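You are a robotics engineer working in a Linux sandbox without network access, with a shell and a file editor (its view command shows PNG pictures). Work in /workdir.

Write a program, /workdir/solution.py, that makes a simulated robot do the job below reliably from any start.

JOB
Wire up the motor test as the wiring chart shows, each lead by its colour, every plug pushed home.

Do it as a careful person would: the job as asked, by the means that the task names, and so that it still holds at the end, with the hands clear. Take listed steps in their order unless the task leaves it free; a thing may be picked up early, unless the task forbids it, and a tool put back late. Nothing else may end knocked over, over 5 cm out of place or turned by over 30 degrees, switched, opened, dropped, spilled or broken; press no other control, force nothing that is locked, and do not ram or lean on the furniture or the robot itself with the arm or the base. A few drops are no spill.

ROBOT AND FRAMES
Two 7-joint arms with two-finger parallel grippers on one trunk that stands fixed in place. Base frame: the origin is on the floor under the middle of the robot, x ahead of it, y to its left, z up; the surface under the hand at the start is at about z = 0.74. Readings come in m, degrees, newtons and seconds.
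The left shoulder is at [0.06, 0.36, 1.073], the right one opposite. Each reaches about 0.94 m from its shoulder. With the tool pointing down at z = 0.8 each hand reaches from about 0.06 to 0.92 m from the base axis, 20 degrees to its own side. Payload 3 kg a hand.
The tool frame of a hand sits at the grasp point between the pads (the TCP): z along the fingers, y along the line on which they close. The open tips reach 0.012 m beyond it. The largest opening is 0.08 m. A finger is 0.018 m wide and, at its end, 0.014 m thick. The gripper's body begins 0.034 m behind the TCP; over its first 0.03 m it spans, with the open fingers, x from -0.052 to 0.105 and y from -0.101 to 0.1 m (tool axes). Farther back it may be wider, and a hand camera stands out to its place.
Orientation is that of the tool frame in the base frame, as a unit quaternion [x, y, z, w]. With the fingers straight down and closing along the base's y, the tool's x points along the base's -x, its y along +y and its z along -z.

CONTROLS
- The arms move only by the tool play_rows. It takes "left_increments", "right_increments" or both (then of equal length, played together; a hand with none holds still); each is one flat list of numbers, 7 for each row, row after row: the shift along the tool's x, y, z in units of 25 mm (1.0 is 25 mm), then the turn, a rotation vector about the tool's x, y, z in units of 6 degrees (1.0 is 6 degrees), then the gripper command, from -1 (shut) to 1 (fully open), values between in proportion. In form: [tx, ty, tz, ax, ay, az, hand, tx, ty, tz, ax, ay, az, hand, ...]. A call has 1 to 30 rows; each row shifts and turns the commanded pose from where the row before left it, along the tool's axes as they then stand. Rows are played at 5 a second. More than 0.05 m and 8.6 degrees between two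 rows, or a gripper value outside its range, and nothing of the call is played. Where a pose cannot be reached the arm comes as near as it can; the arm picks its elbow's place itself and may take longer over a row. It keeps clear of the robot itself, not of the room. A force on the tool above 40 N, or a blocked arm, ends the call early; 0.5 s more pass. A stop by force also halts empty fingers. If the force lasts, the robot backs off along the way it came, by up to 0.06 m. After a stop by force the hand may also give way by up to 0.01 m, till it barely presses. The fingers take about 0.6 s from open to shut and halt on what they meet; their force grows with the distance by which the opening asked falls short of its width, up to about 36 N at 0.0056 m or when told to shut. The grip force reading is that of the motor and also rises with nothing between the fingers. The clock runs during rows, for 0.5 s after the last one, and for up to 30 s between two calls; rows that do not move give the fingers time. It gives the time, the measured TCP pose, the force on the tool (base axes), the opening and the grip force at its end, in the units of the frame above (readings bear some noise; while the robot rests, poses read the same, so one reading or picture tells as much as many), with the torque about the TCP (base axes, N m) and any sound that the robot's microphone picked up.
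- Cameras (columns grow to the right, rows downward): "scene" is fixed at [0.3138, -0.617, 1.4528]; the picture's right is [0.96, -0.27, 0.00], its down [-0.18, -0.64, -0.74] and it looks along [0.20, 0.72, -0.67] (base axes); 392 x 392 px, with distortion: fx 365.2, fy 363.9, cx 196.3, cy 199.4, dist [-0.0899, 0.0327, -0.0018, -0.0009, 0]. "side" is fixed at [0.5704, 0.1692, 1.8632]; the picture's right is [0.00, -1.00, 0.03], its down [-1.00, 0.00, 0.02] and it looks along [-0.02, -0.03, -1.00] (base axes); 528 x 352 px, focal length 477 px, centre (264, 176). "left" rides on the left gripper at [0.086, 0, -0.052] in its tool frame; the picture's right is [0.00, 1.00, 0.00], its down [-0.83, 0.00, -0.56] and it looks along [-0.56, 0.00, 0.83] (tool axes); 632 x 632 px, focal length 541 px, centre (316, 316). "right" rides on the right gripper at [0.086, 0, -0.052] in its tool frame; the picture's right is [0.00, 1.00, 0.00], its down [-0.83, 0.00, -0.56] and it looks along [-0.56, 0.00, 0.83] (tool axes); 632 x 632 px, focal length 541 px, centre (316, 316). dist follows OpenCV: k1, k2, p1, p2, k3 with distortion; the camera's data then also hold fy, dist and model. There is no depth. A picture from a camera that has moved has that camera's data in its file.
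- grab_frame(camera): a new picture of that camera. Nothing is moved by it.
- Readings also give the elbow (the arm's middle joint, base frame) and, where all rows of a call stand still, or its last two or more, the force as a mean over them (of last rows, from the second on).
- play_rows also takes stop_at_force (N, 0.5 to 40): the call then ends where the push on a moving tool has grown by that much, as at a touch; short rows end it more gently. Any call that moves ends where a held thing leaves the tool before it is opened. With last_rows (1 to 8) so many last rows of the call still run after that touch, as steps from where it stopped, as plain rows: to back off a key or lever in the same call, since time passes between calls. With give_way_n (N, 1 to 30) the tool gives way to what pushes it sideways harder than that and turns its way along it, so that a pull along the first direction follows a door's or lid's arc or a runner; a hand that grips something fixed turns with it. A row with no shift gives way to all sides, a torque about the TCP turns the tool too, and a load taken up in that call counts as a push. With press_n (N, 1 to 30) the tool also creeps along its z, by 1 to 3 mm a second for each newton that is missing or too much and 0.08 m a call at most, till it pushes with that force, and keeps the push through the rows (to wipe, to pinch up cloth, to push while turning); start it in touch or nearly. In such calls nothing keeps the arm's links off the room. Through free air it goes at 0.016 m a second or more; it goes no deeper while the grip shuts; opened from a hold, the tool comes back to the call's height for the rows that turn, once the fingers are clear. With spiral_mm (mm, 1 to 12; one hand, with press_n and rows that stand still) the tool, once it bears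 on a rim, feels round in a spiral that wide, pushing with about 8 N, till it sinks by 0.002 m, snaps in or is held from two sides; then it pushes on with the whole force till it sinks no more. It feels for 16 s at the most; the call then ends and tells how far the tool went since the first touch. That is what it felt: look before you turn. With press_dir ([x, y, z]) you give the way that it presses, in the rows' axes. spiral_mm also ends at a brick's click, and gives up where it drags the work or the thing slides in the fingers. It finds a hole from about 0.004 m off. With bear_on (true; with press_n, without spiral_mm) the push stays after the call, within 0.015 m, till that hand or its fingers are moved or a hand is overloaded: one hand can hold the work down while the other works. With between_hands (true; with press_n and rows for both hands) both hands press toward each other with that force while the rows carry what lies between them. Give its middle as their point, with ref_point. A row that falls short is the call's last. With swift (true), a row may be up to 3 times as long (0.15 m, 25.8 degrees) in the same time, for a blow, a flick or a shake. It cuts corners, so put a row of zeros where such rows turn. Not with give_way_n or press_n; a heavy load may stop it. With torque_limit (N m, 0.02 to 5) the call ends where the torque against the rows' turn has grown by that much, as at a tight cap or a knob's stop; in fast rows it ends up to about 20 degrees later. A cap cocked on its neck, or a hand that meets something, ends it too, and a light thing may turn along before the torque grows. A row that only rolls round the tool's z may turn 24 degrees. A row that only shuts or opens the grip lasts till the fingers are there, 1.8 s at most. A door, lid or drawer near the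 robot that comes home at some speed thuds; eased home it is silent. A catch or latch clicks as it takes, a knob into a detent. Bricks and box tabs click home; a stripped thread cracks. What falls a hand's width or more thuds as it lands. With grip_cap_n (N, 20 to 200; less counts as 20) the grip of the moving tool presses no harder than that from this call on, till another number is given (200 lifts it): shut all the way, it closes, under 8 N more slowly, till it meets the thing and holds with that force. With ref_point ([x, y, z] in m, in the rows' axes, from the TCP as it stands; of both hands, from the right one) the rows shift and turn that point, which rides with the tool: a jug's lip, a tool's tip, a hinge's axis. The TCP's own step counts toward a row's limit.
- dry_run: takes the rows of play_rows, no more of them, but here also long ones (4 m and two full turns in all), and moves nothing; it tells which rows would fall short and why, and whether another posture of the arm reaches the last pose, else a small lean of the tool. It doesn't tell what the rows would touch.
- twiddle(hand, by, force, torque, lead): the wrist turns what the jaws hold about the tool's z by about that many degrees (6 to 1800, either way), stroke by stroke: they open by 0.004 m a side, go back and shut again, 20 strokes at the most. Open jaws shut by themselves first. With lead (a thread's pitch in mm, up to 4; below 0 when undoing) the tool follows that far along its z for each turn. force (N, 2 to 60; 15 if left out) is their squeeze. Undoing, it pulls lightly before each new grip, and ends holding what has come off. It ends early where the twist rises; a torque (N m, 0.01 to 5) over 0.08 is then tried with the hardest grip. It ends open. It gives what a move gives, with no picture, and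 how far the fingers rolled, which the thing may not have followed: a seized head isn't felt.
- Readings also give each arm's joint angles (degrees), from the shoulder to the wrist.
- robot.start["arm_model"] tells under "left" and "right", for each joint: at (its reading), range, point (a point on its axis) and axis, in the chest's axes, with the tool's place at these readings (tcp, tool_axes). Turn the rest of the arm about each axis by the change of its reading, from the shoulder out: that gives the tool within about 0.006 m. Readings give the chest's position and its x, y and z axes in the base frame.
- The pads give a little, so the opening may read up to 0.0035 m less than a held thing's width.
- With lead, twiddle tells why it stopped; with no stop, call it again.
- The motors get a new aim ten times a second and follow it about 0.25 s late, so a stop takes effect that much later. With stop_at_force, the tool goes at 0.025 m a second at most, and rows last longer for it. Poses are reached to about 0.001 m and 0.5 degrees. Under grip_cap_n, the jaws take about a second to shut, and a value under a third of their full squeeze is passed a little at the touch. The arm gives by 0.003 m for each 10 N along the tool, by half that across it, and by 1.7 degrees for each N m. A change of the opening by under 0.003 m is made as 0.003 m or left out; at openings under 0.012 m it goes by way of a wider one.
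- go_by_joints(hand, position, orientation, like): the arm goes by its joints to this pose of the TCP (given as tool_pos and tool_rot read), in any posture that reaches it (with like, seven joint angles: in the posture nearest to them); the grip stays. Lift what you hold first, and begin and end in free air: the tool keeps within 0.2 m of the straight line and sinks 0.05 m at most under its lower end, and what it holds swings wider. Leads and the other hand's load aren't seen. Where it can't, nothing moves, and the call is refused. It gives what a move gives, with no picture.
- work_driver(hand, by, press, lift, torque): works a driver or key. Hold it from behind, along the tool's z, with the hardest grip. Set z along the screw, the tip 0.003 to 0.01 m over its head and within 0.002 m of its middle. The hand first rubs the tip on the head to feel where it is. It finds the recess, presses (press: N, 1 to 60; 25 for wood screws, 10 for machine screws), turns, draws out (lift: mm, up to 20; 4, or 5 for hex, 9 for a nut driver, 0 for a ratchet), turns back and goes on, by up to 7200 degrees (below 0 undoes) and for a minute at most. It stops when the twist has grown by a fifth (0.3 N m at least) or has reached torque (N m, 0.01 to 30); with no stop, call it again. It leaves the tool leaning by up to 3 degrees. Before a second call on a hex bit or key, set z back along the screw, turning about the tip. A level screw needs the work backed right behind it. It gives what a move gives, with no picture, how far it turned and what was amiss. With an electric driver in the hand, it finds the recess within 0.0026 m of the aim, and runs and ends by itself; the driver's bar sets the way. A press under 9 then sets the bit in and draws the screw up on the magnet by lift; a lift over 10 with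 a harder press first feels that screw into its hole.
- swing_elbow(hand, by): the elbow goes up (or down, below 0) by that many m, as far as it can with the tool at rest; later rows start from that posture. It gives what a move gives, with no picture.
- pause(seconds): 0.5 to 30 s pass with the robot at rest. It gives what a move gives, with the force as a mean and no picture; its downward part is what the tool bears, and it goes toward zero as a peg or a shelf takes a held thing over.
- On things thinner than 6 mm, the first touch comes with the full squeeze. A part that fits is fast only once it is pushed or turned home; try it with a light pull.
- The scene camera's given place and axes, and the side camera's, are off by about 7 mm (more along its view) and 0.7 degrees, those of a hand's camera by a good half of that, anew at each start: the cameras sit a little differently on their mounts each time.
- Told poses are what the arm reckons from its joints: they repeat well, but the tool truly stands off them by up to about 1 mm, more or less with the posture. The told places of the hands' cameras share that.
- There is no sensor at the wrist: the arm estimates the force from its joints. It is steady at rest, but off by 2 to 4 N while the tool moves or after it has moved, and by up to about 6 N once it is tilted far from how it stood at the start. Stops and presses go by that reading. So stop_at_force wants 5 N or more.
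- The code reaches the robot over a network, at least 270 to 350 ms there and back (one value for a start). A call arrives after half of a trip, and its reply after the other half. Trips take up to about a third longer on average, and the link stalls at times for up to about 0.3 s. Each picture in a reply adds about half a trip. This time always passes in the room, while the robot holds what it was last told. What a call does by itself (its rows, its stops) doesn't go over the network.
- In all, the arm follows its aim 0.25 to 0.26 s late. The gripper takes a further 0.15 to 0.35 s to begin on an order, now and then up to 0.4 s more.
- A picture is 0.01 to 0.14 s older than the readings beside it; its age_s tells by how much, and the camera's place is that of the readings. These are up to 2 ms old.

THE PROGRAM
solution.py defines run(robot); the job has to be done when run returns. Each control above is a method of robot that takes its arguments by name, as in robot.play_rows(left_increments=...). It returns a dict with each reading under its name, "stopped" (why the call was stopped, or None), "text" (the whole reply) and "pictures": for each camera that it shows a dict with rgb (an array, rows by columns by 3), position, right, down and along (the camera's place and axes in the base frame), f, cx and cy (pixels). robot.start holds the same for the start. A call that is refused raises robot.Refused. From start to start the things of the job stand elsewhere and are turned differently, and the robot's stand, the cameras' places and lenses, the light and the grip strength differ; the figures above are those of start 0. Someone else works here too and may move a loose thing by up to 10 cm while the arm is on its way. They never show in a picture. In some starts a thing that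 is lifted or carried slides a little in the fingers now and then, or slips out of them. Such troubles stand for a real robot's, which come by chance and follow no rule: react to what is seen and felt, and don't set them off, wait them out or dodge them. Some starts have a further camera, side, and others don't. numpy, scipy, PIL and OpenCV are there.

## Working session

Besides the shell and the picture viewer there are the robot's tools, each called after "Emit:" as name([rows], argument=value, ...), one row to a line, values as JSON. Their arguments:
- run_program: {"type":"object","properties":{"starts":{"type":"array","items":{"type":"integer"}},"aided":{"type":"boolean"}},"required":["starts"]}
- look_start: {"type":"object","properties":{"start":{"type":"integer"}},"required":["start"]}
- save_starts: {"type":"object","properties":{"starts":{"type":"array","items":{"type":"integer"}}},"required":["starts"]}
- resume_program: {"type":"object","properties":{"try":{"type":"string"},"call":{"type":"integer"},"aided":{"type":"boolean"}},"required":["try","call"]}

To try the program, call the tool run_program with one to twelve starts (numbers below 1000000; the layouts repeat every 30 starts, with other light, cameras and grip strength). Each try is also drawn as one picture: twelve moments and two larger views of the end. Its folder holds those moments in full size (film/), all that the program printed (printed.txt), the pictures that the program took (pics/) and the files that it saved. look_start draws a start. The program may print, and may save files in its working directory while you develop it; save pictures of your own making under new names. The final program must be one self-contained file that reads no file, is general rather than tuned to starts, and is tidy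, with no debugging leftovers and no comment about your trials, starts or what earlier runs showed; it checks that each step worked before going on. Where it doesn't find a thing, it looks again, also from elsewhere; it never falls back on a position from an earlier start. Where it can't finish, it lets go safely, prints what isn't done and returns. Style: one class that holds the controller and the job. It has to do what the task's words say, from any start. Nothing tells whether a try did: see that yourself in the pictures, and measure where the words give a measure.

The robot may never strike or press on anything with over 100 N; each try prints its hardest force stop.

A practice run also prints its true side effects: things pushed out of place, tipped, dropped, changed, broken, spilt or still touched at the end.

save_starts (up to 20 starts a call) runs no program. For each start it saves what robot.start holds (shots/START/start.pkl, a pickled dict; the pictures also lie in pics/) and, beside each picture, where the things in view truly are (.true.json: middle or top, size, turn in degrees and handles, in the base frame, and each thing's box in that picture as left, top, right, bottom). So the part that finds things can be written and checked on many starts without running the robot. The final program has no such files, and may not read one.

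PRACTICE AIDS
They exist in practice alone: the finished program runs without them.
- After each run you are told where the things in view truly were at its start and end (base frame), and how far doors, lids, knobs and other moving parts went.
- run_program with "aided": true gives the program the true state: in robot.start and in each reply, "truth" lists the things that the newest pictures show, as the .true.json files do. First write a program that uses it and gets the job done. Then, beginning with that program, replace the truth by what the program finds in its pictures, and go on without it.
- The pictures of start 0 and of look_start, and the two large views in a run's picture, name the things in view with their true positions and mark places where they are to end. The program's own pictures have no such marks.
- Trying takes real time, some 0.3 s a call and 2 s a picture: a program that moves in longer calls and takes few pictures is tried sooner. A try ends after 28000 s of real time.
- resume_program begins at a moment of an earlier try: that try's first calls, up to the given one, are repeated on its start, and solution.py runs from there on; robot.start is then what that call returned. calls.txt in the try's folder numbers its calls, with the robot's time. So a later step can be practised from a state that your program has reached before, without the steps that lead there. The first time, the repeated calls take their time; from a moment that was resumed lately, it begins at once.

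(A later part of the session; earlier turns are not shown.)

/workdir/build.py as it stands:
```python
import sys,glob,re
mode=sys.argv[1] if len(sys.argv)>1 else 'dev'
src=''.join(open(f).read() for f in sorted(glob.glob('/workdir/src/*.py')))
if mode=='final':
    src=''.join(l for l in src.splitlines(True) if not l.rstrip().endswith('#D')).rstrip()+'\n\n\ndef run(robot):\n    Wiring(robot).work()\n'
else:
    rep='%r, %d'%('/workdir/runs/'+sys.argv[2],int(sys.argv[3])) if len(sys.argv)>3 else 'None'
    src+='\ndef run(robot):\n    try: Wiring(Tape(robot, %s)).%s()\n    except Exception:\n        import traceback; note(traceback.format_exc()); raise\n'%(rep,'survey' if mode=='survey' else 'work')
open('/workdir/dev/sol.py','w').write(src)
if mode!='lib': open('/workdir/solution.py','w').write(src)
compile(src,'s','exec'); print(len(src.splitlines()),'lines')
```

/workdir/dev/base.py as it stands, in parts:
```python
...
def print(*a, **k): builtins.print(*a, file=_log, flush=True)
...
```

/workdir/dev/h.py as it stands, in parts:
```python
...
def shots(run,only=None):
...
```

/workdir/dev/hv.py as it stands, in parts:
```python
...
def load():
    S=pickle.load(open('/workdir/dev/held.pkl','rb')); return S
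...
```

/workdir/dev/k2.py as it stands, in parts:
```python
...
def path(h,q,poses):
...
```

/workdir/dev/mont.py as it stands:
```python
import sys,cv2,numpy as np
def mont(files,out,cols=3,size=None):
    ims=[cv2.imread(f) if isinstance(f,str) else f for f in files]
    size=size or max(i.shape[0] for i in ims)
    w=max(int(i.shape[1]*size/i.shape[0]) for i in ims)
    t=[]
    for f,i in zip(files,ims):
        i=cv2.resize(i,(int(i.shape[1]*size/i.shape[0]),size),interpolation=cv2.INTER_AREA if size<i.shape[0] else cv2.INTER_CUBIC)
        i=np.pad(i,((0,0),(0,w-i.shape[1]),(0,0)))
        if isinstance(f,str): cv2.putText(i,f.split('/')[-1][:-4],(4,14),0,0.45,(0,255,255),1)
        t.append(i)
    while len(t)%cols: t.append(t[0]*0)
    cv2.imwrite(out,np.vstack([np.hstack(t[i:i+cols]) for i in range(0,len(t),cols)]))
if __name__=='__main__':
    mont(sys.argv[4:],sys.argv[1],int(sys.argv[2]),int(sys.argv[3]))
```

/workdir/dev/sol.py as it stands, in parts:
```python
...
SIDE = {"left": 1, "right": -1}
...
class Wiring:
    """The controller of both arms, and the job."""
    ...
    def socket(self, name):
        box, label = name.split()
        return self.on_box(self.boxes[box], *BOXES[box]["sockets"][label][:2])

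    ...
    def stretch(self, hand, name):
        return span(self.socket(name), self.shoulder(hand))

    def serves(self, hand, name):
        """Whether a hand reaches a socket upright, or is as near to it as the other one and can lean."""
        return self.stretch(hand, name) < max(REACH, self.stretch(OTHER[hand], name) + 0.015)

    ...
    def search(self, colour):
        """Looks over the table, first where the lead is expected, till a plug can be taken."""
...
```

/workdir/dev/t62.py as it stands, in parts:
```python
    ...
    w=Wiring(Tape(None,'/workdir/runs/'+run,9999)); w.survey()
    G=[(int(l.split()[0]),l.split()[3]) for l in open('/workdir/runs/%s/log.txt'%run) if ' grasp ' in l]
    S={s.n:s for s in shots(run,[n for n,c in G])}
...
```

```bash
cd /workdir && cat src/b_motion.py && cat src/z_dev.py
```

```text
class Wiring:
    """The controller of both arms, and the job."""

    def __init__(self, robot):
        self.robot = robot
        self.state = robot.start
        self.opening = {hand: self.width(hand) for hand in SIDE}
        self.cameras = {}
        self.boxes = {}
        self.chart = {}
        self.overview = []
        self.surveyed = False
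        self.doubted = set()
        self.home = {}
        self.held = {}
        self.laid = {}
        self.cables = {}
        self.snags = {}
        self.clutter = np.zeros((0, 3))
        self.tall = np.zeros((0, 3))
        self.used_spots = {colour: [] for colour in LEADS}
        self.misses = []
        self.tip_error = dict.fromkeys(SIDE, 0.002)
        self.stuck = set()

    # ------------------------------------------------------------------ moving

    def place(self, hand):
        return np.array(self.state[hand + "_tool_pos"], float)

    def axes(self, hand):
        return Rotation.from_quat(self.state[hand + "_tool_rot"]).as_matrix()

    def attitude(self, hand):
        yaw, roll, tilt = Rotation.from_matrix(self.axes(hand) @ DOWN).as_euler("ZXY", degrees=True)
        return np.array([self.wrist_yaw(hand, yaw), roll, tilt])

    def width(self, hand):
        return self.state[hand + "_opening"]

    def force(self, hand):  #D
        return np.array(self.state[hand + "_ft_force"], float)  #D
    @staticmethod
    def wrist_yaw(hand, yaw):
        """The same yaw, counted the way round that the wrist can turn."""
        return SIDE[hand] * ((SIDE[hand] * yaw + 237.5) % 360 - 237.5)

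    @staticmethod
    def shoulder(hand):
        return np.array([0.06, 0.36 * SIDE[hand], 1.073])

    def yaw_range(self, hand, place):
        """The inward yaws that the wrist allows with the fingers down."""
        swing = -SIDE[hand] * bearing(place - self.shoulder(hand))
        return max(-192 - swing, -232), min(102 - swing, 117)

    def reaches(self, hand, place, yaw=None):
        low, high = self.yaw_range(hand, place)
        return (0.31 < span(place, self.shoulder(hand)) < REACH
                and (yaw is None or low <= SIDE[hand] * self.wrist_yaw(hand, yaw) <= high))

    def row(self, hand, shift=(0, 0, 0), turn=(0, 0, 0)):
        return [*(np.asarray(shift) / 0.025), *(np.asarray(turn) / 6), self.opening[hand] / 0.04 - 1]

    def rows_to(self, hand, goals):
        place, attitude, axes, rows = self.place(hand), self.attitude(hand), self.axes(hand), []
        for target in goals:
            if target.opening is not None:
                self.opening[hand] = target.opening
            shift, turn = target.place - place, target.attitude - attitude
            angle = np.hypot(turn[0], turn[2]) + abs(turn[1])
            count = max(1, int(np.ceil(max(np.linalg.norm(shift) / target.step, angle / 8.3))))
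            for k in range(1, count + 1):
                new = tool_axes(attitude + turn * k / count)
                rows.append(self.row(hand, axes.T @ shift / count,
                                     Rotation.from_matrix(axes.T @ new).as_rotvec(degrees=True)))
                axes = new
            place, attitude = target.place, target.attitude
        return rows

    def take_in(self, reply):
        """Keeps the readings; the sound of a plug that pops out, or of a fall, calls for a new survey."""
        self.state = reply
        if any(sound in str(reply.get("heard")) for sound in ("pop", "thud")):
            note("HEARD", reply["heard"])  #D
            self.surveyed = False

    def play(self, rows, settle=0, **options):
        """Plays the rows of one hand or both; tells whether all of them ran."""
        count = max(len(some) for some in rows.values()) + settle
        rows = {hand: some + [self.row(hand)] * (count - len(some)) for hand, some in rows.items()}
        for first in range(0, count, 30):
            flat = {hand + "_increments": [float(v) for row in some[first:first + 30] for v in row]
                    for hand, some in rows.items()}
            try:
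                self.take_in(self.robot.play_rows(**flat, **options))
            except self.robot.Refused as refusal:
                raise Setback(f"a move was refused: {refusal}") from None
            if self.state["stopped"]:
                note("STOP", self.state["stopped"][:260])  #D
                return False
        return True

    def move(self, plan, settle=0, **options):
        """Takes each hand in the plan through its goals; tells whether all arrived."""
        ran = self.play({hand: self.rows_to(hand, goals) for hand, goals in plan.items()},
                        settle, **options)
        for hand, goals in plan.items():  #D
            note("   move", hand, goals[-1].place, goals[-1].attitude.round(), "err", ((self.place(hand) - goals[-1].place) * 1000).round(1), "F", self.force(hand), "w", self.width(hand), "q", np.round(self.state[hand + "_joint angles"]).astype(int))  #D
        return ran and all(self.is_at(hand, goals[-1]) for hand, goals in plan.items())

    def is_at(self, hand, target):
        return (np.linalg.norm(self.place(hand) - target.place) < 0.012
                and np.abs(self.attitude(hand) - target.attitude).max() < 3)

    def must_move(self, plan, settle=0):
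        if not self.move(plan, settle):
            raise Setback("an arm did not get where it was sent")

    def set_fingers(self, hand, opening):
        self.opening[hand] = opening
        self.play({hand: [self.row(hand)] * 2})
        if opening == 0 and self.state[hand + "_grasp_force"] < 15:
            self.play({hand: [self.row(hand)] * 3})
        note("   fingers", hand, opening, self.width(hand), self.state[hand + "_grasp_force"])  #D
        return self.width(hand)

    def aloft(self, hand, target, height=0.97):
        """Goals that take a hand up, over and down to the target."""
        here, goals = self.place(hand), []
        if span(here, target.place) > 0.03 or np.abs(self.attitude(hand) - target.attitude).max() > 15:
            if here[2] < height - 0.02:
                goals.append(goal([*here[:2], height], self.attitude(hand)))
            if target.place[2] < height:
                goals.append(goal([*target.place[:2], height], target.attitude, target.opening))
        return goals + [target]

    @staticmethod
    def parking(hand):
        """Where a hand waits, out of the other one's way and turned so that it can help."""
        return goal([0.42, 0.48 * SIDE[hand], 1.1], (-90 * SIDE[hand], 0, 0))

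    def twists(self, hand, target):
        """Whether rows to this goal would roll the upper arm far from its posture with the elbow up."""
        return (abs(self.state[hand + "_joint angles"][2]) > 22
                or abs(target.attitude[0] - self.attitude(hand)[0]) > 60)

    def swing_to(self, hand, target):
        """Goes by the joints to a goal in free air, into the posture with the elbow up."""
        swing = -SIDE[hand] * bearing(target.place - self.shoulder(hand))
        try:
            self.take_in(self.robot.go_by_joints(
                hand=hand, position=target.place.tolist(),
                orientation=Rotation.from_matrix(tool_axes(target.attitude)).as_quat().tolist(),
                like=[swing, 0, 0, 130, 0, 50, float(swing + SIDE[hand] * target.attitude[0])]))
            note("   swing", hand, target.place, target.attitude.round(), np.round(self.state[hand + "_joint angles"]).astype(int), self.state["stopped"])  #D
        except self.robot.Refused as refusal:
            note("SWING REFUSED", hand, target.place, target.attitude, refusal)  #D
            return False
        return self.is_at(hand, target)

    def untwist(self, hand):
        """Lifts a hand and brings it into an easy posture."""
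        self.rise(hand, 0.97)
        easy = goal(self.place(hand), (35 * SIDE[hand], 0, 0))
        if self.twists(hand, easy):
            self.swing_to(hand, easy)

    def rise(self, hand, height):
        here = self.place(hand)
        if here[2] < height - 0.02:
            self.move({hand: [goal([*here[:2], height], self.attitude(hand), step=0.03)]})

    def send(self, hand, target, by_joints=False):
        """Sends a hand through free air to a goal; tells whether it arrived."""
        for stuck in (False, True):
            if stuck or by_joints or self.twists(hand, target):
                self.rise(hand, 0.97)
                self.swing_to(hand, goal([*target.place[:2], max(target.place[2], 0.97)], target.attitude))
            if (self.is_at(hand, target) and target.opening is None) or self.move({hand: self.aloft(hand, target)}):
                return True
        return False

    def visit(self, hand, target):
        """Sends one hand out of the way and the other to a goal; tells whether that one arrived."""
        parking = self.parking(OTHER[hand])
        self.send(OTHER[hand], parking, not self.is_at(OTHER[hand], parking))
        return self.send(hand, target)

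    def clear_hands(self):
        for hand in sorted(SIDE, key=lambda hand: -SIDE[hand] * self.place(hand)[1]):
            self.send(hand, goal(self.parking(hand).place, (0, 0, 0)))

    @staticmethod
    def viewpoint(point, distance, yaw=0.0, tilt=22.0, opening=0.044):
        axes = tool_axes((yaw, 0, tilt))
        return goal(point - axes @ (CAMERA_AXIS * distance + CAMERA_PLACE), (yaw, 0, tilt), opening)

import os, pickle, time, builtins  #D
np.set_printoptions(precision=4, suppress=True, linewidth=250)  #D
_LOG = open("log.txt", "a") if "/runs/" in os.getcwd() else None  #D
_TAPE = [None]  #D
def note(*a):  #D
    t = _TAPE[0]  #D
    s = " ".join(str(x) for x in a).replace("array", "").replace("np.float64", "").replace("np.float32", "")  #D
    builtins.print(("%3d %4.0f " % (t.n, t.clock) if t else "") + s, file=_LOG, flush=True)  #D
class Tape:  #D
    def __init__(s, robot, replay=None, upto=0):  #D
        s.r, s.n, s.clock, s.upto, s.truth = robot, 0, 0, upto, None  #D
        s.Refused = robot.Refused if robot else KeyError  #D
        s.old = []  #D
        if replay:  #D
            f = open(replay + "/tape.pkl", "rb")  #D
            try:  #D
                while len(s.old) <= upto: s.old.append(pickle.load(f))  #D
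            except EOFError: pass  #D
        s.out = open("tape.pkl", "wb") if robot else None  #D
        s.start = s.keep("start", {}, None if replay else robot.start)  #D
        _TAPE[0] = s  #D
    def keep(s, name, kw, reply):  #D
        if reply is None:  #D
            name0, kw, packed = s.old[s.n]  #D
            assert name0 == name, (s.n, name0, name)  #D
            reply = packed if isinstance(packed, str) else dict(packed, pictures={k: dict(p, rgb=cv2.imdecode(p["rgb"], 1)) for k, p in packed.get("pictures", {}).items()})  #D
        else:  #D
            packed = reply if isinstance(reply, str) else dict(reply, pictures={k: dict(p, rgb=cv2.imencode(".png", p["rgb"])[1]) for k, p in (reply.get("pictures") or {}).items()})  #D
        if s.out: pickle.dump((name, kw, packed), s.out); s.out.flush()  #D
        if isinstance(reply, str): raise s.Refused(reply)  #D
        s.clock = reply.get("clock", s.clock) or s.clock; s.truth = reply.get("truth", s.truth)  #D
        return reply  #D
    def __getattr__(s, name):  #D
        def call(**kw):  #D
            s.n += 1  #D
            if s.n <= s.upto and s.n < len(s.old): return s.keep(name, kw, None)  #D
            if s.r is None: raise SystemExit("end of tape")  #D
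            try: reply = getattr(s.r, name)(**kw)  #D
            except s.Refused as e: reply = str(e)  #D
            return s.keep(name, kw, reply)  #D
        return call  #D
def true_plugs(colour):  #D
    t = _TAPE[0]  #D
    return [(x["centre"], x["yaw"] - 90, x["tilt"]) for x in (t and t.truth or []) if x["name"] == colour + " plug"]  #D
DEV_SETBACKS = 14  #D
```

```bash
cd /workdir && grep -n "    def " src/c_vision.py && sed -n '/def crosses_pin/,/^    def [a-z_]*(self.*$/p' src/c_vision.py | head -60; sed -n '/def signs/,$p' src/c_vision.py | head -90
```

```text
3:    def snapshot(self, hand):
12:    def calibrate(shots):
25:        def match(shifts, roll=0.0):
45:    def balanced(self, view):
48:    def develop(self, shot):
68:    def look(self, hand):
72:    def share(view, colour):
90:    def find_ring(view, guess, reach=0.006):
105:            def typical(values):
116:    def cable_over(self, view, hole, colours):
133:    def crosses_pin(self, view, plug):
141:    def socket(self, name):
146:    def on_box(box, x, y):
149:    def match_box(self, name, views):
198:    def signs(self, box, views):
209:    def find_boxes(self, views):
211:        def matches(name):
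225:    def set_by_rings(self, box, views):
241:    def read_chart(self, view, foot):
277:        def misfit(row):
285:        def depth(dot):
295:    def find_plugs(self, view, colour, ground=TABLE):
306:        def mean(layer, xs, ys, angle):
331:    def plugs_in(self, view, colour, ground):
337:    def follow_cable(self, plug):
351:    def ends(self, view, plug):
369:    def outline(view, front, axis):
386:    def trace(self, view, colour, where, normal, scope):
402:    def fit_plug(self, view, plug, frame, leeway):
410:        def posed(x):
414:        def misses(x):
417:        def residuals(x):
433:    def edges(self, view, colour, columns):
435:        def slopes(image):
448:    def find_held(self, view, plug, turns):
458:        def posed(x):
462:        def merit(x, maps):
495:    def ground(self, points):
502:    def off_solids(self, view, ground=TABLE, margin=0.005):
512:    def stands_at(self, view, place, colour):
    def crosses_pin(self, view, plug):
        """Whether a held plug's own cable runs across its pin. A black one is not told from shadows."""
        strips = lattice(np.arange(0.008, 0.0175, 0.0005), (-0.003, 0, 0.003))[..., :2]
        where = pixels(view, plug.front + strips @ [plug.axis, view.tool_axes[:, 1]])
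        seen = cv2.blur(sample(self.share(view, plug.colour), where), (1, 5))
        note("   crossing %.2f" % seen[2:-2].max(0).min())  #D
        return plug.colour != "black" and seen[2:-2].max(0).min() > 0.8

    def socket(self, name):
    def signs(self, box, views):
        """How clearly the views show the plug, or else the ring, of each socket of a box, from 0 to 1."""
        signs = []
        for label, (x, y, _) in BOXES[box.name]["sockets"].items():
            place, colour = self.on_box(box, x, y), self.home.get(f"{box.name} {label}")
            if colour:
                signs.append(max(self.stands_at(view, place, colour) for view in views) / 0.9)
            else:
                signs.append(max(self.find_ring(view, place)[1] for view in views) / 0.2)
        return np.minimum(signs, 1)

    def find_boxes(self, views):
        """Takes the best set of matches in which no two boxes share a place."""
        def matches(name):
            if name not in self.boxes:
                return self.match_box(name, views)
            known, signs = self.boxes[name], self.signs(self.boxes[name], views)
            known.score = 0.3 + 0.4 * signs.mean()
            return [known] if signs.min() > 0.5 else self.match_box(name, views) + [known]

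        sets = [boxes for boxes in product(*map(matches, BOXES))
                if all(span(self.on_box(a, 0.03, 0), self.on_box(b, 0.03, 0)) > 0.08
                       for a, b in combinations(boxes, 2))]
        if sets:
            self.boxes = {box.name: box for box in max(sets, key=lambda boxes: sum(b.score for b in boxes))}
        return bool(sets)

    def set_by_rings(self, box, views):
        """Shifts and turns a box onto the rings of its empty sockets."""
        planned, found = [], []
        for label, (x, y, _) in BOXES[box.name]["sockets"].items():
            if f"{box.name} {label}" not in self.home:
                centre, clearness = max((self.find_ring(view, self.on_box(box, x, y), 0.008) for view in views),
                                        key=lambda ring: ring[1])
                if clearness > 0.07:
                    planned.append([x, y, 0])
                    found.append(centre)
        if len(found) > 1:
            a, b = np.array(planned) - np.mean(planned, 0), np.array(found) - np.mean(found, 0)
            box.yaw = bearing([(a * b).sum(), np.cross(a, b)[:, 2].sum()])
        if found:
            box.place = np.mean(found, 0) - turned(box.yaw) @ np.mean(planned, 0)

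    def read_chart(self, view, foot):
        """Pairs the terminals by the colours of their dots on the chart, which leans near foot."""
        size = view.focal / np.linalg.norm(view.place - foot)
        paper = ((np.linalg.norm(view.tones[..., :2] - PAINTS["white"][:2], axis=2) < 0.05)
                 & (view.tones[..., 2] > np.percentile(view.tones[..., 2], 95) - 0.55)).astype("u1")
        clear = view.free * self.off_solids(view)
        _, labels, stats, _ = cv2.connectedComponentsWithStats(cv2.morphologyEx(
            cv2.morphologyEx(paper * (clear > 0), cv2.MORPH_CLOSE, np.ones((5, 5))),
            cv2.MORPH_OPEN, np.ones((5, 5))))
        if len(stats) < 2:
            return {}
        sheet = np.zeros(paper.shape, "f4")
        cv2.fillConvexPoly(sheet, cv2.convexHull(cv2.findNonZero(
            (labels == 1 + stats[1:, cv2.CC_STAT_AREA].argmax()).astype("u1"))), 1.0)
        steps = np.arange(-16, 17) / size
        radius = np.linalg.norm(lattice(steps, steps), axis=2)
        disc, halo = (radius < 0.0042).astype("f4"), ((radius > 0.008) & (radius < 0.012)).astype("f4")
        around = cv2.filter2D(paper.astype("f4"), -1, halo / halo.sum())
        white = np.median(view.tones[(sheet > 0) & (paper > 0)], 0)
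        ink = np.clip((white[2] - 0.6 - view.tones[..., 2]) / 0.4, 0, 1) * (
            np.linalg.norm(view.tones[..., :2] - white[:2], axis=2) < 0.08)
        hues = {colour: unit(np.array(chroma) - white[:2]) for colour, chroma in LEADS.items() if colour != "black"}
        tint = view.tones[..., :2] - white[:2]
        dots = []
        for colour in LEADS:
            dyed = ink if colour == "black" else np.clip(
                np.linalg.norm(tint, axis=2) / 0.08 - 0.7, 0, 1) * (unit(tint) @ hues[colour] > 0.9)
            score = cv2.filter2D(dyed.astype("f4"), -1, disc / disc.sum()) * np.minimum(around / 0.6, 1)
            score = blur(score * sheet * clear, 1)
            for i, j in peaks(score, 2, int(0.015 * size)):
                dots.append(Thing(colour=colour, score=score[i, j], place=on_plane(
                    view, (j, i), foot, unit(np.array([-1.0, 0.0, 0.6])))))
        note("dots", [(d.colour[:3], round(float(d.score), 2)) for d in dots])  #D
        if min(dot.score for dot in dots) < 0.55:
            return {}

        def misfit(row):
            places = np.array([dot.place for dot in row])
            return np.linalg.svd(places - places.mean(0))[1][1]

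        back = sorted(min(combinations(dots, 6), key=misfit), key=lambda dot: -dot.place[1])
        along = unit(back[-1].place - back[0].place)
        front = sorted((dot for dot in dots if all(dot is not b for b in back)), key=lambda dot: dot.place @ along)

        def depth(dot):
            return np.linalg.norm(np.cross(dot.place - back[0].place, along))
```

```bash
cd /workdir && cat dev/wind.py; cat dev/h.py; cat dev/pk.py; cat dev/an.sh; cat dev/mem.py; ls runs | tail -30; ls shots | head -40
```

```text
import re,glob,collections,os
C=collections.defaultdict(lambda:[0,[]])
for path in sorted(glob.glob('/workdir/runs/0[234]*_start*')):
    run=os.path.basename(path)
    if not os.path.exists(path+'/log.txt') or int(run[:3])<24 or run[:3] in('039','040'): continue
    key=None
    for l in open(path+'/log.txt'):
        m=re.search(r"===== (\w+) \[(.*)\]",l)
        if m: col,second=m[1],',' not in m[2]; key=None
        m=re.search(r'insert (\w+ \w+) (\w+) yaw ([-\d.]+)',l)
        if m:
            key=(col,'2nd' if second else '1st',m[1],m[2]); C[key][0]+=1; C[key].append(float(m[3]))
        if key and re.search('SPRANG|HEARD|press 26 False|SLID| sweep',l): C[key][1].append(re.search('SPRANG|HEARD|False|SLID|sweep',l)[0][:2]+run.replace('_start','/'))
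import numpy as np
for k in sorted(C):
    ev=collections.Counter(e[:2] for e in set(C[k][1]))
    print(*k,C[k][0],np.percentile(C[k][2:],[0,50,100]).round(),dict(ev),[e for e in sorted(set(C[k][1])) if e[:2] in('SP','HE')])
import sys; sys.path.insert(0,'/workdir/dev')
import sol
from sol import *
from mont import mont
def quiet(): sol.note=lambda *a:None
def surveyed(run):
    f='/workdir/runs/%s/w.pkl'%run
    w=Wiring(Tape(None,'/workdir/runs/'+run,9999))
    if os.path.exists(f):
        d=pickle.load(open(f,'rb')); w.cameras,w.boxes,w.chart=d[:3]; w.overview=[w.develop(s) for s in shots(run)[:6]]
    else:
        w.survey(); pickle.dump((w.cameras,w.boxes,w.chart),open(f,'wb'))
    return w
def tape(run):
    f=open('/workdir/runs/%s/tape.pkl'%run,'rb'); o=[]
    try:
        while 1: o.append(pickle.load(f))
    except Exception: return o
def shots(run,only=None):
    o=[]
    for n,(name,kw,r) in enumerate(tape(run)):
        if isinstance(r,str): continue
        if name!='grab_frame': st=r; continue
        h=kw['camera']; p=r['pictures'][h]
        if only is not None and n not in only or h not in SIDE: continue
        o.append(Thing(n=n,hand=h,rgb=cv2.imdecode(p['rgb'],1).astype('f4'),focal=p['f'],centre=np.array([p['cx'],p['cy']])-0.5,place=np.array(p['position']),axes=np.array([p[k] for k in('right','down','along')]).T,tool=np.array(st[h+'_tool_pos']),tool_axes=Rotation.from_quat(st[h+'_tool_rot']).as_matrix(),width=st[h+'_opening'],truth=r.get('truth')))
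    return o
def topview(views,res=0.002,z=TABLE):
    G=lattice(np.arange(0.95,0.2,-res),np.arange(0.75,-0.65,-res),z); m=0;c=1e-6
    for v in views:
        wh=pixels(v,G); wt=sample(v.free,wh)[...,None]*np.exp(-((wh-v.centre)**2).sum(2,keepdims=True)/90**2).astype('f8')*1e20
        m=m+wt*sample(v.rgb,wh)*400/np.median(v.rgb.sum(2)); c=c+wt
    return np.clip(m/c,0,255).astype('u1')[...,::-1].copy(),G
from h import *
# usage: pk.py out cols size run:n,n run:n
out,cols,size=sys.argv[1],int(sys.argv[2]),int(sys.argv[3]); ims=[]
for a in sys.argv[4:]:
    run,ns=a.split(':'); 
    for s in shots(run,[int(x) for x in ns.split(',')]):
        im=cv2.resize(s.rgb.astype('u1')[...,::-1].copy(),(size,size),interpolation=cv2.INTER_AREA)
        cv2.putText(im,'%s %d %s'%(run,s.n,s.hand[0]),(5,16),0,0.5,(0,255,255),1); ims.append(im)
while len(ims)%cols: ims.append(ims[0]*0)
cv2.imwrite(out,np.vstack([np.hstack(ims[i:i+cols]) for i in range(0,len(ims),cols)]))
#!/bin/bash
for r in /workdir/runs/$1_start*; do echo "## $(basename $r) pecks $(grep -c peck $r/log.txt) sweeps $(grep -c ' sweep' $r/log.txt) $(grep ' seated' $r/log.txt | tail -1 | grep -o '0\.[0-9]*' | sort | head -2 | tr '\n' ' ')"; grep "SETBACK\|SPRANG\|RUNUP\|TOW\|SHOVE\|HEARD\|SLID\|STOP\|shake\|outward\|REFUSED\|False\|press 30\|Trace\|Error" $r/log.txt | cut -c1-${2:-150}; done
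import sys,resource,time,os
import numpy as np
import sol
print('base',rss())
run,upto=sys.argv[1],int(sys.argv[2])
import pickle
class T(sol.Tape):
    def __init__(s):
        s.f=open('/workdir/runs/'+run+'/tape.pkl','rb'); s.n=0; s.clock=0; s.truth=None; s.Refused=KeyError; sol._TAPE[0]=s; s.start=s.nxt('start')
    def nxt(s,name):
        n0,kw,p=pickle.load(s.f)
        if n0!=name or s.n>upto: raise SystemExit('diverged/end at %d'%s.n)
        if isinstance(p,str): raise KeyError(p)
        s.clock=p.get('clock',s.clock)
        return dict(p,pictures={k:dict(q,rgb=sol.cv2.imdecode(q['rgb'],1)) for k,q in p.get('pictures',{}).items()})
    def __getattr__(s,name):
        def call(**kw):
            s.n+=1; return s.nxt(name)
        return call
peak=[0]
def wrap(name):
    f=getattr(sol.Wiring,name)
    def g(*a,**k):
        t=time.process_time(); r=f(*a,**k); p=resource.getrusage(0).ru_maxrss/1024
        tot[name]=tot.get(name,0)+time.process_time()-t
        if p>peak[0]+8: print(name,'n',sol._TAPE[0].n,'rss %.0f peak %.0f'%(rss(),p),file=sys.stderr); peak[0]=p
        return r
    setattr(sol.Wiring,name,g)
tot={}
for n in 'develop match_box map_table read_chart find_plugs find_held easiest free_spot occupied cable_over'.split(): wrap(n)
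try: sol.Wiring(T()).work()
finally: print({k:round(v,1) for k,v in tot.items()},'cpu',time.process_time(),'rss',rss(),file=sys.stderr)
037_start36
037_start38
037_start39
037_start40
038_start0
038_start1
038_start12
038_start13
038_start14
038_start28
038_start3
038_start5
038_start6
038_start7
038_start8
038_start9
039_start13
040_start13
041_start62
041_start64
041_start70
041_start71
041_start75
041_start76
041_start77
041_start78
041_start79
041_start80
041_start81
041_start82
0
1
10
11
12
13
14
15
16
17
18
19
2
20
21
22
23
24
25
26
27
28
29
3
4
5
6
7
8
9
```

```bash
cd /workdir/dev && sed -n 495,520p ../src/c_vision.py; python3 wind.py; python3 - <<'E'
import json,glob
d=json.load(open(glob.glob('/workdir/shots/0/*scene*.true.json')[0] if glob.glob('/workdir/shots/0/*scene*.true.json') else glob.glob('/workdir/shots/0/pics/*scene*.true.json')[0]))
print(str(d)[:1500])
E
ls /workdir/runs/*/w.pkl | wc -l; grep -h "insert" ../runs/041_start78/log.txt
```

```text
    def ground(self, points):
        """Height of the table or of the box top under these points."""
        height = np.full(points.shape[:-1], TABLE)
        for name, box in self.boxes.items():
            height[within((points - box.place) @ turned(box.yaw), BOXES[name]["body"])] = BOXES[name]["top"]
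        return height

    def off_solids(self, view, ground=TABLE, margin=0.005):
        """Mask of the pixels that show no box or seated plug that rises above this ground."""
        mask = np.ones(view.free.shape, "f4")
        for origin, yaw, (x0, x1, y0, y1), top in self.solids():
            if top > ground:
                corners = np.array(list(product((x0 - margin, x1 + margin), (y0 - margin, y1 + margin), (ground, top))))
                where = pixels(view, corners @ turned(yaw).T + origin * [1, 1, 0])
                cv2.fillConvexPoly(mask, cv2.convexHull(np.clip(where, -1e4, 1e4).astype("i4")), 0.0)
        return mask

    def stands_at(self, view, place, colour):
        """How much of an upright plug a view shows at this place, from 0 to 1."""
        steps = np.arange(-0.006, 0.0061, 0.002)
        feet = lattice(steps, steps).reshape(-1, 1, 3) + place
        where = pixels(view, feet + np.linspace(0.003, 0.036, 12)[:, None] * UP)
        return float(sample(blur(self.share(view, colour) * view.free, 2), where).mean(1).max())

black 1st stand A left 45 [-165. -154.   78.] {'SP': 2, 'sw': 4, 'SL': 1, 'Fa': 1} ['SP033/20', 'SP038/6']
black 1st stand A right 17 [115. 120. 200.] {'Fa': 2} []
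black 2nd supply NEG left 61 [-182. -180. -177.] {'Fa': 2, 'sw': 3, 'SL': 2} []
blue 1st stand B left 50 [-115. -105.   70.] {'sw': 5, 'Fa': 1, 'SP': 1} ['SP024/14']
blue 1st stand B right 7 [-55. 139. 145.] {'SL': 1} []
blue 2nd ammeter NEG left 19 [-180. -180. -180.] {'SL': 1} []
blue 2nd ammeter NEG right 32 [177. 180. 181.] {} []
green 1st stand D left 51 [-170. -165. -155.] {} []
green 1st voltmeter POS right 6 [179. 180. 180.] {'Fa': 1, 'sw': 1} []
green 2nd stand D right 6 [195. 195. 200.] {'HE': 1} ['HE041/78']
green 2nd voltmeter POS left 36 [-185. -180. -180.] {} []
green 2nd voltmeter POS right 14 [177. 180. 181.] {} []
purple 1st stand C left 1 [-111. -111. -111.] {} []
purple 1st voltmeter NEG right 57 [177. 180. 200.] {'sw': 8} []
purple 2nd stand C left 27 [-198. -185. -111.] {} []
purple 2nd stand C right 30 [155. 165. 170.] {'SP': 2, 'Fa': 4} ['SP025/14', 'SP041/75']
purple 2nd voltmeter NEG left 1 [-180. -180. -180.] {} []
red 1st supply POS left 51 [-182. -180. -177.] {'Fa': 2} []
red 2nd switch IN left 46 [-200. -189. -140.] {'Fa': 2} []
red 2nd switch IN right 4 [154. 162. 175.] {} []
yellow 1st ammeter POS right 48 [178. 180. 183.] {'Fa': 4} []
yellow 1st switch OUT left 3 [-178. -178. -178.] {} []
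yellow 2nd ammeter POS right 3 [180. 180. 180.] {'Fa': 1} []
yellow 2nd switch OUT left 4 [-180. -178. -177.] {} []
yellow 2nd switch OUT right 43 [178. 180. 182.] {'Fa': 2} []
{'time_s': 0.0, 'things': [{'name': 'red lead', 'centre': [0.726, 0.484, 0.742], 'corners': [[0.812, 0.518, 0.742], [0.799, 0.546, 0.742], [0.622, 0.445, 0.746], [0.642, 0.411, 0.746]], 'top_z': 0.746, 'box': [196, 126, 239, 149]}, {'name': 'red plug', 'centre': [0.602, 0.433, 0.746], 'size': [0.012, 0.012, 0.05], 'yaw': -59.0, 'tilt': 90, 'foot_top_z': [0.74, 0.752], 'box': [186, 144, 196, 150]}, {'name': 'red plug', 'centre': [0.623, 0.399, 0.746], 'size': [0.012, 0.012, 0.05], 'yaw': -59.0, 'tilt': 90, 'foot_top_z': [0.74, 0.752], 'box': [195, 148, 205, 155]}, {'name': 'yellow lead', 'centre': [0.561, -0.293, 0.742], 'corners': [[0.657, -0.313, 0.742], [0.464, -0.236, 0.746], [0.451, -0.274, 0.746], [0.647, -0.339, 0.742]], 'top_z': 0.746, 'box': [208, 320, 309, 349]}, {'name': 'yellow plug', 'centre': [0.443, -0.228, 0.746], 'size': [0.012, 0.012, 0.05], 'yaw': -110.0, 'tilt': 90, 'foot_top_z': [0.74, 0.752], 'box': [186, 318, 209, 324]}, {'name': 'yellow plug', 'centre': [0.429, -0.266, 0.746], 'size': [0.012, 0.012, 0.05], 'yaw': -110.0, 'tilt': 90, 'foot_top_z': [0.74, 0.752], 'box': [184, 334, 208, 342]}, {'name': 'blue lead', 'centre': [0.673, 0.565, 0.752], 'corners': [[0.753, 0.552, 0.759], [0.733, 0.602, 0.777], [0.607, 0.594, 0.742], [0.591, 0.505, 0.746]], 'top_z': 0.778, 'box': [184, 112, 222, 137]}, {'name': 'blue plug', 'centre': [0.559, 0.538, 0.746], 'size': [0.012, 0.012, 0.05], 'yaw': -76.0, 'tilt': 90, 'foot_top_z': [0.74, 0.752]}, {'name': 'blue plug', 
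32
 84  201 insert voltmeter POS right yaw 180.0
117  268 insert stand D right yaw 195.0
168  380 insert voltmeter NEG right yaw 180.0
206  456 insert stand C right yaw 160.0
240  532 insert stand A left yaw -159.66758130762454
274  600 insert supply NEG left yaw -177.21718889864715
308  672 insert stand B left yaw -110.0
353  761 insert ammeter NEG left yaw -180.0
387  831 insert supply POS left yaw -178.08768327788619
422  906 insert switch IN left yaw -195.0
458  982 insert ammeter POS right yaw 182.31109532106117
493 1058 insert switch OUT right yaw 180.0
```

```bash
cd /workdir/dev && python3 ../build.py lib >/dev/null; cd /workdir && python3 build.py lib; cd dev; cat > geo.py <<'E'
from h import *
import glob,os
seen={}
for f in sorted(glob.glob('/workdir/runs/*/w.pkl')):
    run=f.split('/')[-2]; L=int(run.split('start')[1])%30
    d=pickle.load(open(f,'rb'))
    w=Wiring.__new__(Wiring); w.boxes=d[1]; w.home={}
    seen[L]=w
print(sorted(seen))
names=["supply NEG","supply POS","switch IN","switch OUT","ammeter NEG","ammeter POS","voltmeter NEG","voltmeter POS","stand A","stand B","stand C","stand D"]
for n in names:
    P=np.array([w.socket(n) for w in seen.values()])
    S={h:np.array([w.stretch(h,n) for w in seen.values()]) for h in SIDE}
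    print('%-14s'%n,'x',np.percentile(P[:,0],[0,50,100]).round(2),'y',np.percentile(P[:,1],[0,50,100]).round(2),*[(h[0],np.percentile(S[h],[0,50,100]).round(2).tolist(),sum(w.serves(h,n) for w in seen.values())) for h in SIDE])
E
python3 geo.py
```

```text
1832 lines
[0, 1, 2, 3, 4, 5, 6, 7, 8, 9, 10, 11, 14, 15, 17]
supply NEG     x [0.62 0.68 0.74] y [0.09 0.2  0.31] ('l', [0.57, 0.67, 0.72], 15) ('r', [0.77, 0.83, 0.91], 1)
supply POS     x [0.62 0.69 0.74] y [0.02 0.13 0.24] ('l', [0.59, 0.68, 0.75], 15) ('r', [0.73, 0.78, 0.86], 8)
switch IN      x [0.65 0.71 0.76] y [-0.06  0.04  0.15] ('l', [0.62, 0.74, 0.81], 13) ('r', [0.71, 0.76, 0.81], 12)
switch OUT     x [0.64 0.71 0.76] y [-0.11 -0.01  0.1 ] ('l', [0.64, 0.76, 0.84], 10) ('r', [0.68, 0.73, 0.79], 14)
ammeter NEG    x [0.63 0.68 0.75] y [-0.18 -0.08  0.03] ('l', [0.68, 0.79, 0.87], 5) ('r', [0.64, 0.69, 0.76], 15)
ammeter POS    x [0.63 0.69 0.75] y [-0.24 -0.14 -0.03] ('l', [0.7, 0.83, 0.91], 4) ('r', [0.61, 0.68, 0.73], 15)
voltmeter NEG  x [0.45 0.52 0.58] y [-0.18 -0.08  0.01] ('l', [0.54, 0.67, 0.74], 15) ('r', [0.48, 0.54, 0.6], 15)
voltmeter POS  x [0.44 0.52 0.58] y [-0.24 -0.14 -0.05] ('l', [0.58, 0.71, 0.78], 15) ('r', [0.46, 0.52, 0.58], 15)
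stand A        x [0.53 0.59 0.65] y [0.09 0.19 0.29] ('l', [0.48, 0.58, 0.65], 15) ('r', [0.69, 0.75, 0.84], 10)
stand B        x [0.52 0.59 0.65] y [-0.1 -0.   0.1] ('l', [0.55, 0.67, 0.74], 15) ('r', [0.59, 0.63, 0.72], 15)
stand C        x [0.47 0.53 0.59] y [0.09 0.19 0.29] ('l', [0.42, 0.53, 0.59], 15) ('r', [0.65, 0.71, 0.8], 14)
stand D        x [0.46 0.53 0.59] y [-0.1 -0.   0.1] ('l', [0.5, 0.62, 0.7], 15) ('r', [0.54, 0.59, 0.67], 15)
```

```bash
cd /workdir/runs && for r in 033_start20 038_start6 025_start14 041_start75 038_start13; do echo "## $r"; grep -n "insert\|SPRANG\|press \|home \|crossing" $r/log.txt | grep -B4 -A5 "SPRANG\|press 26 False" | cut -c1-130 | head -14; done
```

```text
## 033_start20
199:147  340 press 26 True [0.5932 0.2993 0.7595] F [-2.4 -2.  25.6] w 0.0114
201:148  342 home stand C True [-0.1  0.  13.7] tip_error 1.9
239:174  406 insert stand A left yaw -152.94214144553584
250:183  425 press 26 True [0.6532 0.2986 0.7589] F [ 1.6 -1.2 25.6] w 0.0114
251:184  427 rise 0.40 SPRANG None
256:189  434 press 30 False [0.6522 0.2976 0.7554] F [ 0.7 -1.8 28. ] w 0.0114
258:190  436 home stand A True [-1.1  0.1 17.5] tip_error 1.9
284:213  487 insert supply NEG left yaw -181.12319725326296
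296:223  507 press 26 True [0.741  0.3097 0.7967] F [ 3.5 -4.3 26.2] w 0.0114
298:224  509 home supply NEG True [ 1.  -0.5 14.2] tip_error 2.0
## 038_start6
243:200  432 press 26 True [0.4834 0.2924 0.7593] F [-0.8  2.3 27.5] w 0.0111
245:201  434 home stand C True [-0.5 -0.1 13.8] tip_error 1.5
274:225  485 insert stand A left yaw -154.83611591032292
285:234  504 press 26 True [0.5439 0.2943 0.7591] F [ 1.3  3.2 23.6] w 0.0108
286:235  506 rise 0.50 SPRANG None
291:240  513 press 30 False [0.5437 0.2938 0.7585] F [ 0.6  1.7 30.8] w 0.0112
293:241  515 home stand A True [ 0.2  0.3 14.4] tip_error 1.5
335:275  588 insert supply NEG left yaw -177.14664934278062
346:284  606 press 26 True [0.6359 0.3076 0.797 ] F [ 3.8 -0.6 25.7] w 0.0111
348:285  608 home supply NEG True [-0.5 -0.1 14. ] tip_error 1.5
## 025_start14
171:141  317 insert voltmeter NEG right yaw 180.0
182:150  336 press 26 True [ 0.5192 -0.1287  0.7779] F [-6.3 -5.1 27.5] w 0.0113
184:151  338 home voltmeter NEG True [ 1.  -0.2 13.5] tip_error 1.6
211:175  387 insert stand C right yaw 165.0
223:185  406 press 26 False [0.5335 0.1482 0.7615] F [-8.6 -8.7 24.3] w 0.0113
229:191  415 press 30 True [0.536  0.1473 0.7591] F [ -8.2 -10.3  26.1] w 0.0116
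230:192  417 rise 0.40 SPRANG None
235:197  424 press 30 False [0.534  0.148  0.7557] F [ -9.7 -12.4  29.5] w 0.0113
237:198  425 home stand C True [ 1.1 -0.2 17.3] tip_error 1.6
266:220  478 insert stand A right yaw 200.0
277:229  498 press 26 False [0.5944 0.1458 0.7648] F [-8.  -7.  26.8] w 0.0113
283:235  507 press 30 True [0.5957 0.1466 0.7567] F [-9.  -8.7 29.2] w 0.0113
285:236  508 home stand A True [ 3.  -0.1 16.2] tip_error 1.6
## 041_start75
184:152  321 home voltmeter NEG True [-0.  -0.3 13.7] tip_error 1.5
214:179  376 insert stand C right yaw 165.0
221:184  386    crossing 0.24
226:188  393 press 26 True [0.5886 0.0859 0.7616] F [-3.3 -3.8 27.3] w 0.0112
227:189  395 rise 0.60 SPRANG None
232:194  402 press 30 False [0.5915 0.0852 0.7626] F [-5.1 -2.7 31.7] w 0.0112
233:195  404 rise 0.40 SPRANG None
238:200  411 press 30 False [0.5915 0.0853 0.763 ] F [-3.4  0.2 31.2] w 0.0112
239:201  413 rise 0.40 SPRANG None
244:206  420 press 30 False [0.591  0.0852 0.7632] F [-0.3 -0.5 30.3] w 0.0112
245:207  422 rise 0.40 SPRANG None
246:207  422 home stand C False [2.4 0.4 9.4] tip_error 1.5
274:230  470 insert stand A right yaw 115.0
281:235  479    crossing 0.78
## 038_start13
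551:467  990 insert ammeter POS right yaw 182.12394605777124
563:477 1009 press 26 True [ 0.7328 -0.1798  0.7757] F [-3.5 -0.4 27. ] w 0.0115
565:478 1011 home ammeter POS True [ 1.9  0.3 14.8] tip_error 2.0
593:503 1061 insert switch OUT right yaw 180.0
622:536 1107 press 26 False [ 0.7552 -0.0529  0.7859] F [-5.3 -3.5 27.3] w 0.0115
628:542 1120 press 30 True [ 0.7572 -0.0535  0.7788] F [ 0.   0.9 27.6] w 0.0115
630:543 1122 home switch OUT True [ 2.   0.6 12.1] tip_error 2.0
```

```bash
cd /workdir/dev && cat > sec.py <<'E'
from h import *
import re,glob,os,sys
# close views just before the pecks of given insertions
runs=sys.argv[3:]; pat=sys.argv[2]; ims=[]
for run in sorted(sum([glob.glob('/workdir/runs/'+r+'_start*') for r in runs],[])):
    run=os.path.basename(run); L=open('/workdir/runs/%s/log.txt'%run).read().split('\n'); ns=[]; on=False; last=None
    for l in L:
        if re.search('insert '+pat,l): on=True
        if on and ' ring ' in l: last=int(l.split()[0])
        if on and ' peck ' in l: ns.append(last); on=False
    for s in shots(run,ns):
        im=cv2.resize(s.rgb.astype('u1')[150:600,90:540,::-1].copy(),(260,260),interpolation=cv2.INTER_AREA)
        cv2.putText(im,'%s %d %s'%(run.replace('_start','/'),s.n,s.hand[0]),(5,16),0,0.5,(0,255,255),1); ims.append(im)
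while len(ims)%6: ims.append(ims[0]*0)
cv2.imwrite(sys.argv[1],np.vstack([np.hstack(ims[i:i+6]) for i in range(0,len(ims),6)]))
E
python3 sec.py ../v/a.png "stand [CD] right" 033 036 037 038 041
```

```text
(no output)
```

View /workdir/v/a.png

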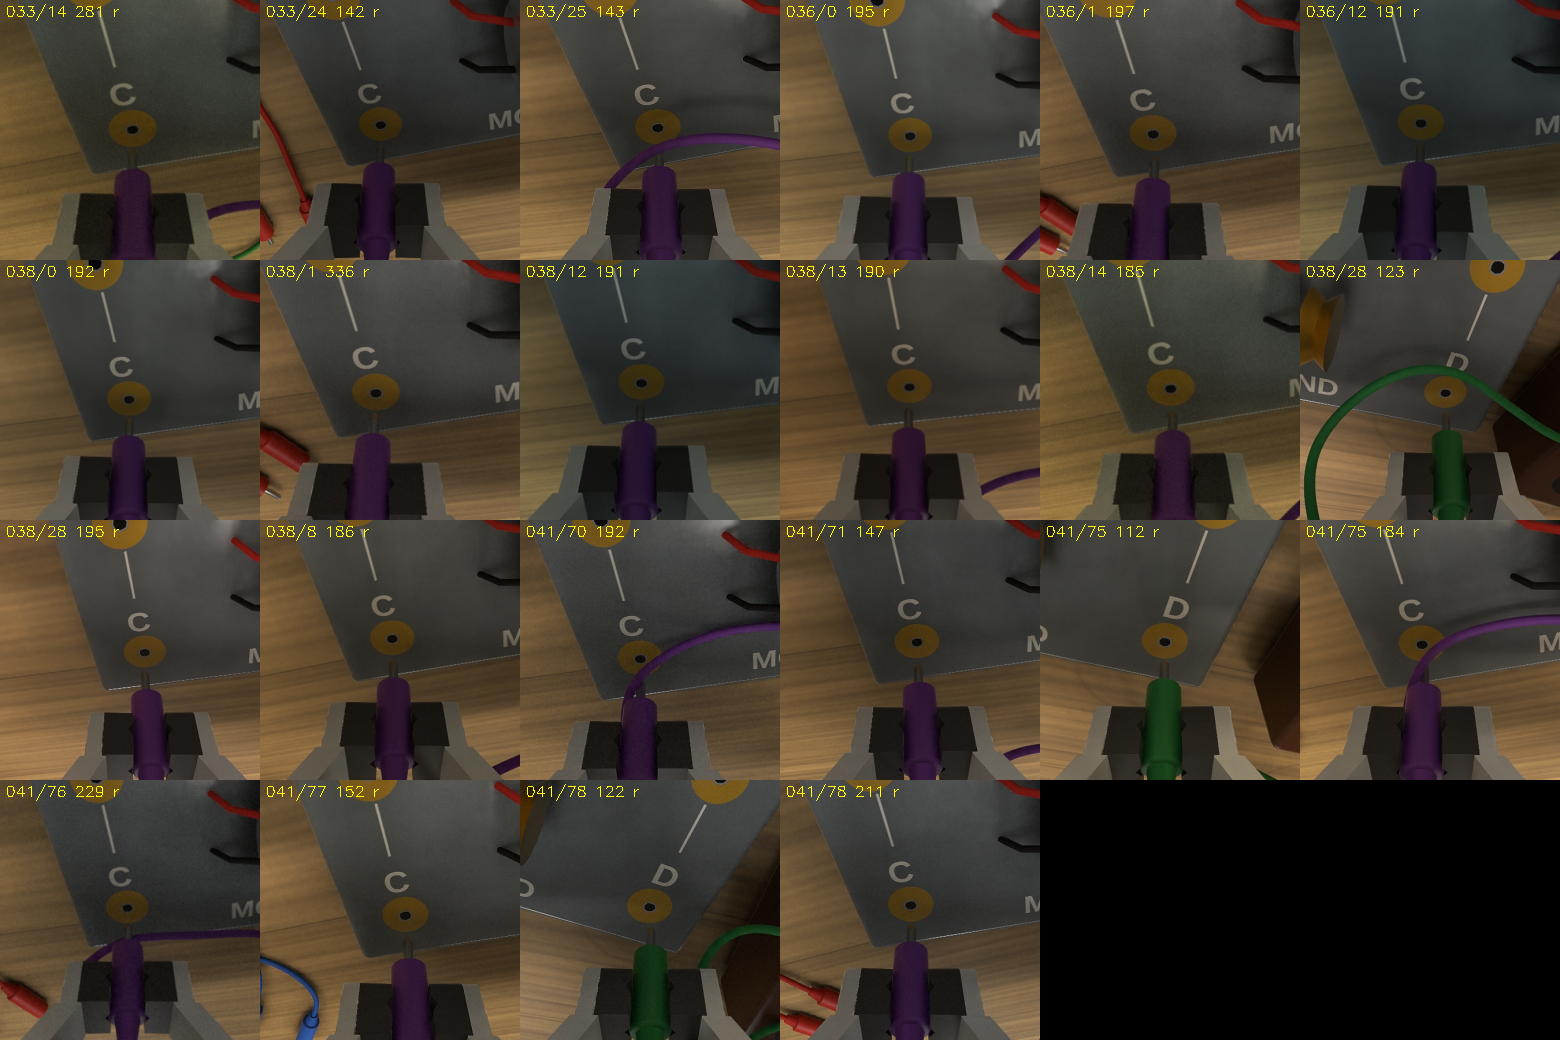

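```bash
cd /workdir/dev && cat pin1.py; cat pin3.py; ls -la /tmp/pins.pkl; python3 sec.py ../v/a.png "(switch OUT right|switch IN left)" 038 041;  python3 sec.py ../v/b.png "(voltmeter POS left|voltmeter NEG right)" 038 041
```

```text
from h import *
import re,glob
quiet()
out=[]
for path in sorted(glob.glob('/workdir/runs/03[2-8]_start*')):
    run=os.path.basename(path)
    if not os.path.exists(path+'/log.txt'): continue
    L=open(path+'/log.txt').read().split('\n')
    cams={}
    for l in L:
        m=re.search(r'calibrate (\w+) \[(.*?)\] ([\d.]+) \[(.*?)\] \[(.*?)\]',l)
        if m:
            x=np.array(m[2].split(),float); table=np.array(m[5].split(),float); gain=WOOD_RGB/table; gain/=gain.mean()
            cams[m[1]]=Thing(shift=x[:3]/1000,roll=x[3],gain=gain.astype('f4'),level=float(table@gain+18),quality=float(m[3]))
    if len(cams)<2: continue
    items=[];col=None;name=None;held=None
    for l in L:
        m=re.search(r'===== (\w+)',l)
        if m: col=m[1]
        m=re.search(r'insert (\w+ \w+)',l)
        if m: name=m[1]
        m=re.match(r'\s*(\d+)\s+\d+ held .*front \[(.*?)\] slant ([-\d.]+)',l)
        if m: held=(int(m[1]),np.array(m[2].split(),float)/1000,float(m[3]))
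        m=re.match(r'\s*(\d+)\s+\d+ ring ',l)
        if m and held and held[0]==int(m[1]): items.append((col,name)+held)
    S={s.n:s for s in shots(run,[i[2] for i in items])}
    w=Wiring.__new__(Wiring); w.cameras=cams
    for col,name,n,front,slant in items:
        if n not in S: continue
        v=w.develop(S[n]); axis=np.array([np.sin(np.radians(slant)),0,np.cos(np.radians(slant))])
        P=front+np.arange(-0.006,0.026,0.00025)[::-1,None,None]*axis+np.arange(-0.025,0.025,0.00025)[None,:,None]*np.array([0,1,0])
        wh=pixels(v,P@v.tool_axes.T+v.tool)
        out.append(dict(run=run,n=n,col=col,name=name,z=v.tool[2],rgb=np.clip(sample(w.balanced(v).astype('f4'),wh)*1.5,0,255).astype('u1'),sh={c:(sample(w.share(v,c),wh)*255).astype('u1') for c in LEADS}))
    print(run,len(items),flush=True)
pickle.dump(out,open('/tmp/pins.pkl','wb'))
from h import *
import re,glob
res=[]
def nt(*a): res.append(a)
sol.note=nt
for path in sorted(glob.glob('/workdir/runs/03[3-8]_start*')):
    run=os.path.basename(path)
    L=open(path+'/log.txt').read().split('\n')
    cams={}
    for l in L:
        m=re.search(r'calibrate (\w+) \[(.*?)\] ([\d.]+) \[(.*?)\] \[(.*?)\]',l)
        if m:
            x=np.array(m[2].split(),float); table=np.array(m[5].split(),float); gain=WOOD_RGB/table; gain/=gain.mean()
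            cams[m[1]]=Thing(shift=x[:3]/1000,roll=x[3],gain=gain.astype('f4'),level=float(table@gain+18),quality=float(m[3]))
    if len(cams)<2: continue
    items=[];col=None;held=None
    for l in L:
        m=re.search(r'===== (\w+)',l)
        if m: col=m[1]
        m=re.match(r'\s*(\d+)\s+\d+ held .*front \[(.*?)\] slant ([-\d.]+)',l)
        if m: held=(int(m[1]),np.array(m[2].split(),float)/1000,float(m[3]))
        m=re.match(r'\s*(\d+)\s+\d+ peck',l)
        if m and held: items.append((col,)+held); held=None
    S={s.n:s for s in shots(run,[i[1] for i in items])}
    w=Wiring.__new__(Wiring); w.cameras=cams
    for col,n,front,slant in items:
        if n not in S: continue
        v=w.develop(S[n]); axis=np.array([np.sin(np.radians(slant)),0,np.cos(np.radians(slant))])
        r=w.crosses_pin(v,Thing(colour=col,front=v.tool+v.tool_axes@front,axis=v.tool_axes@axis))
        if col!='black' and float(res[-1][0].split()[1])>0.5: print(run,n,col,r,res[-1])
print(len(res))
-rw-r--r-- 1 agent agent 158294607 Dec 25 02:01 /tmp/pins.pkl
```

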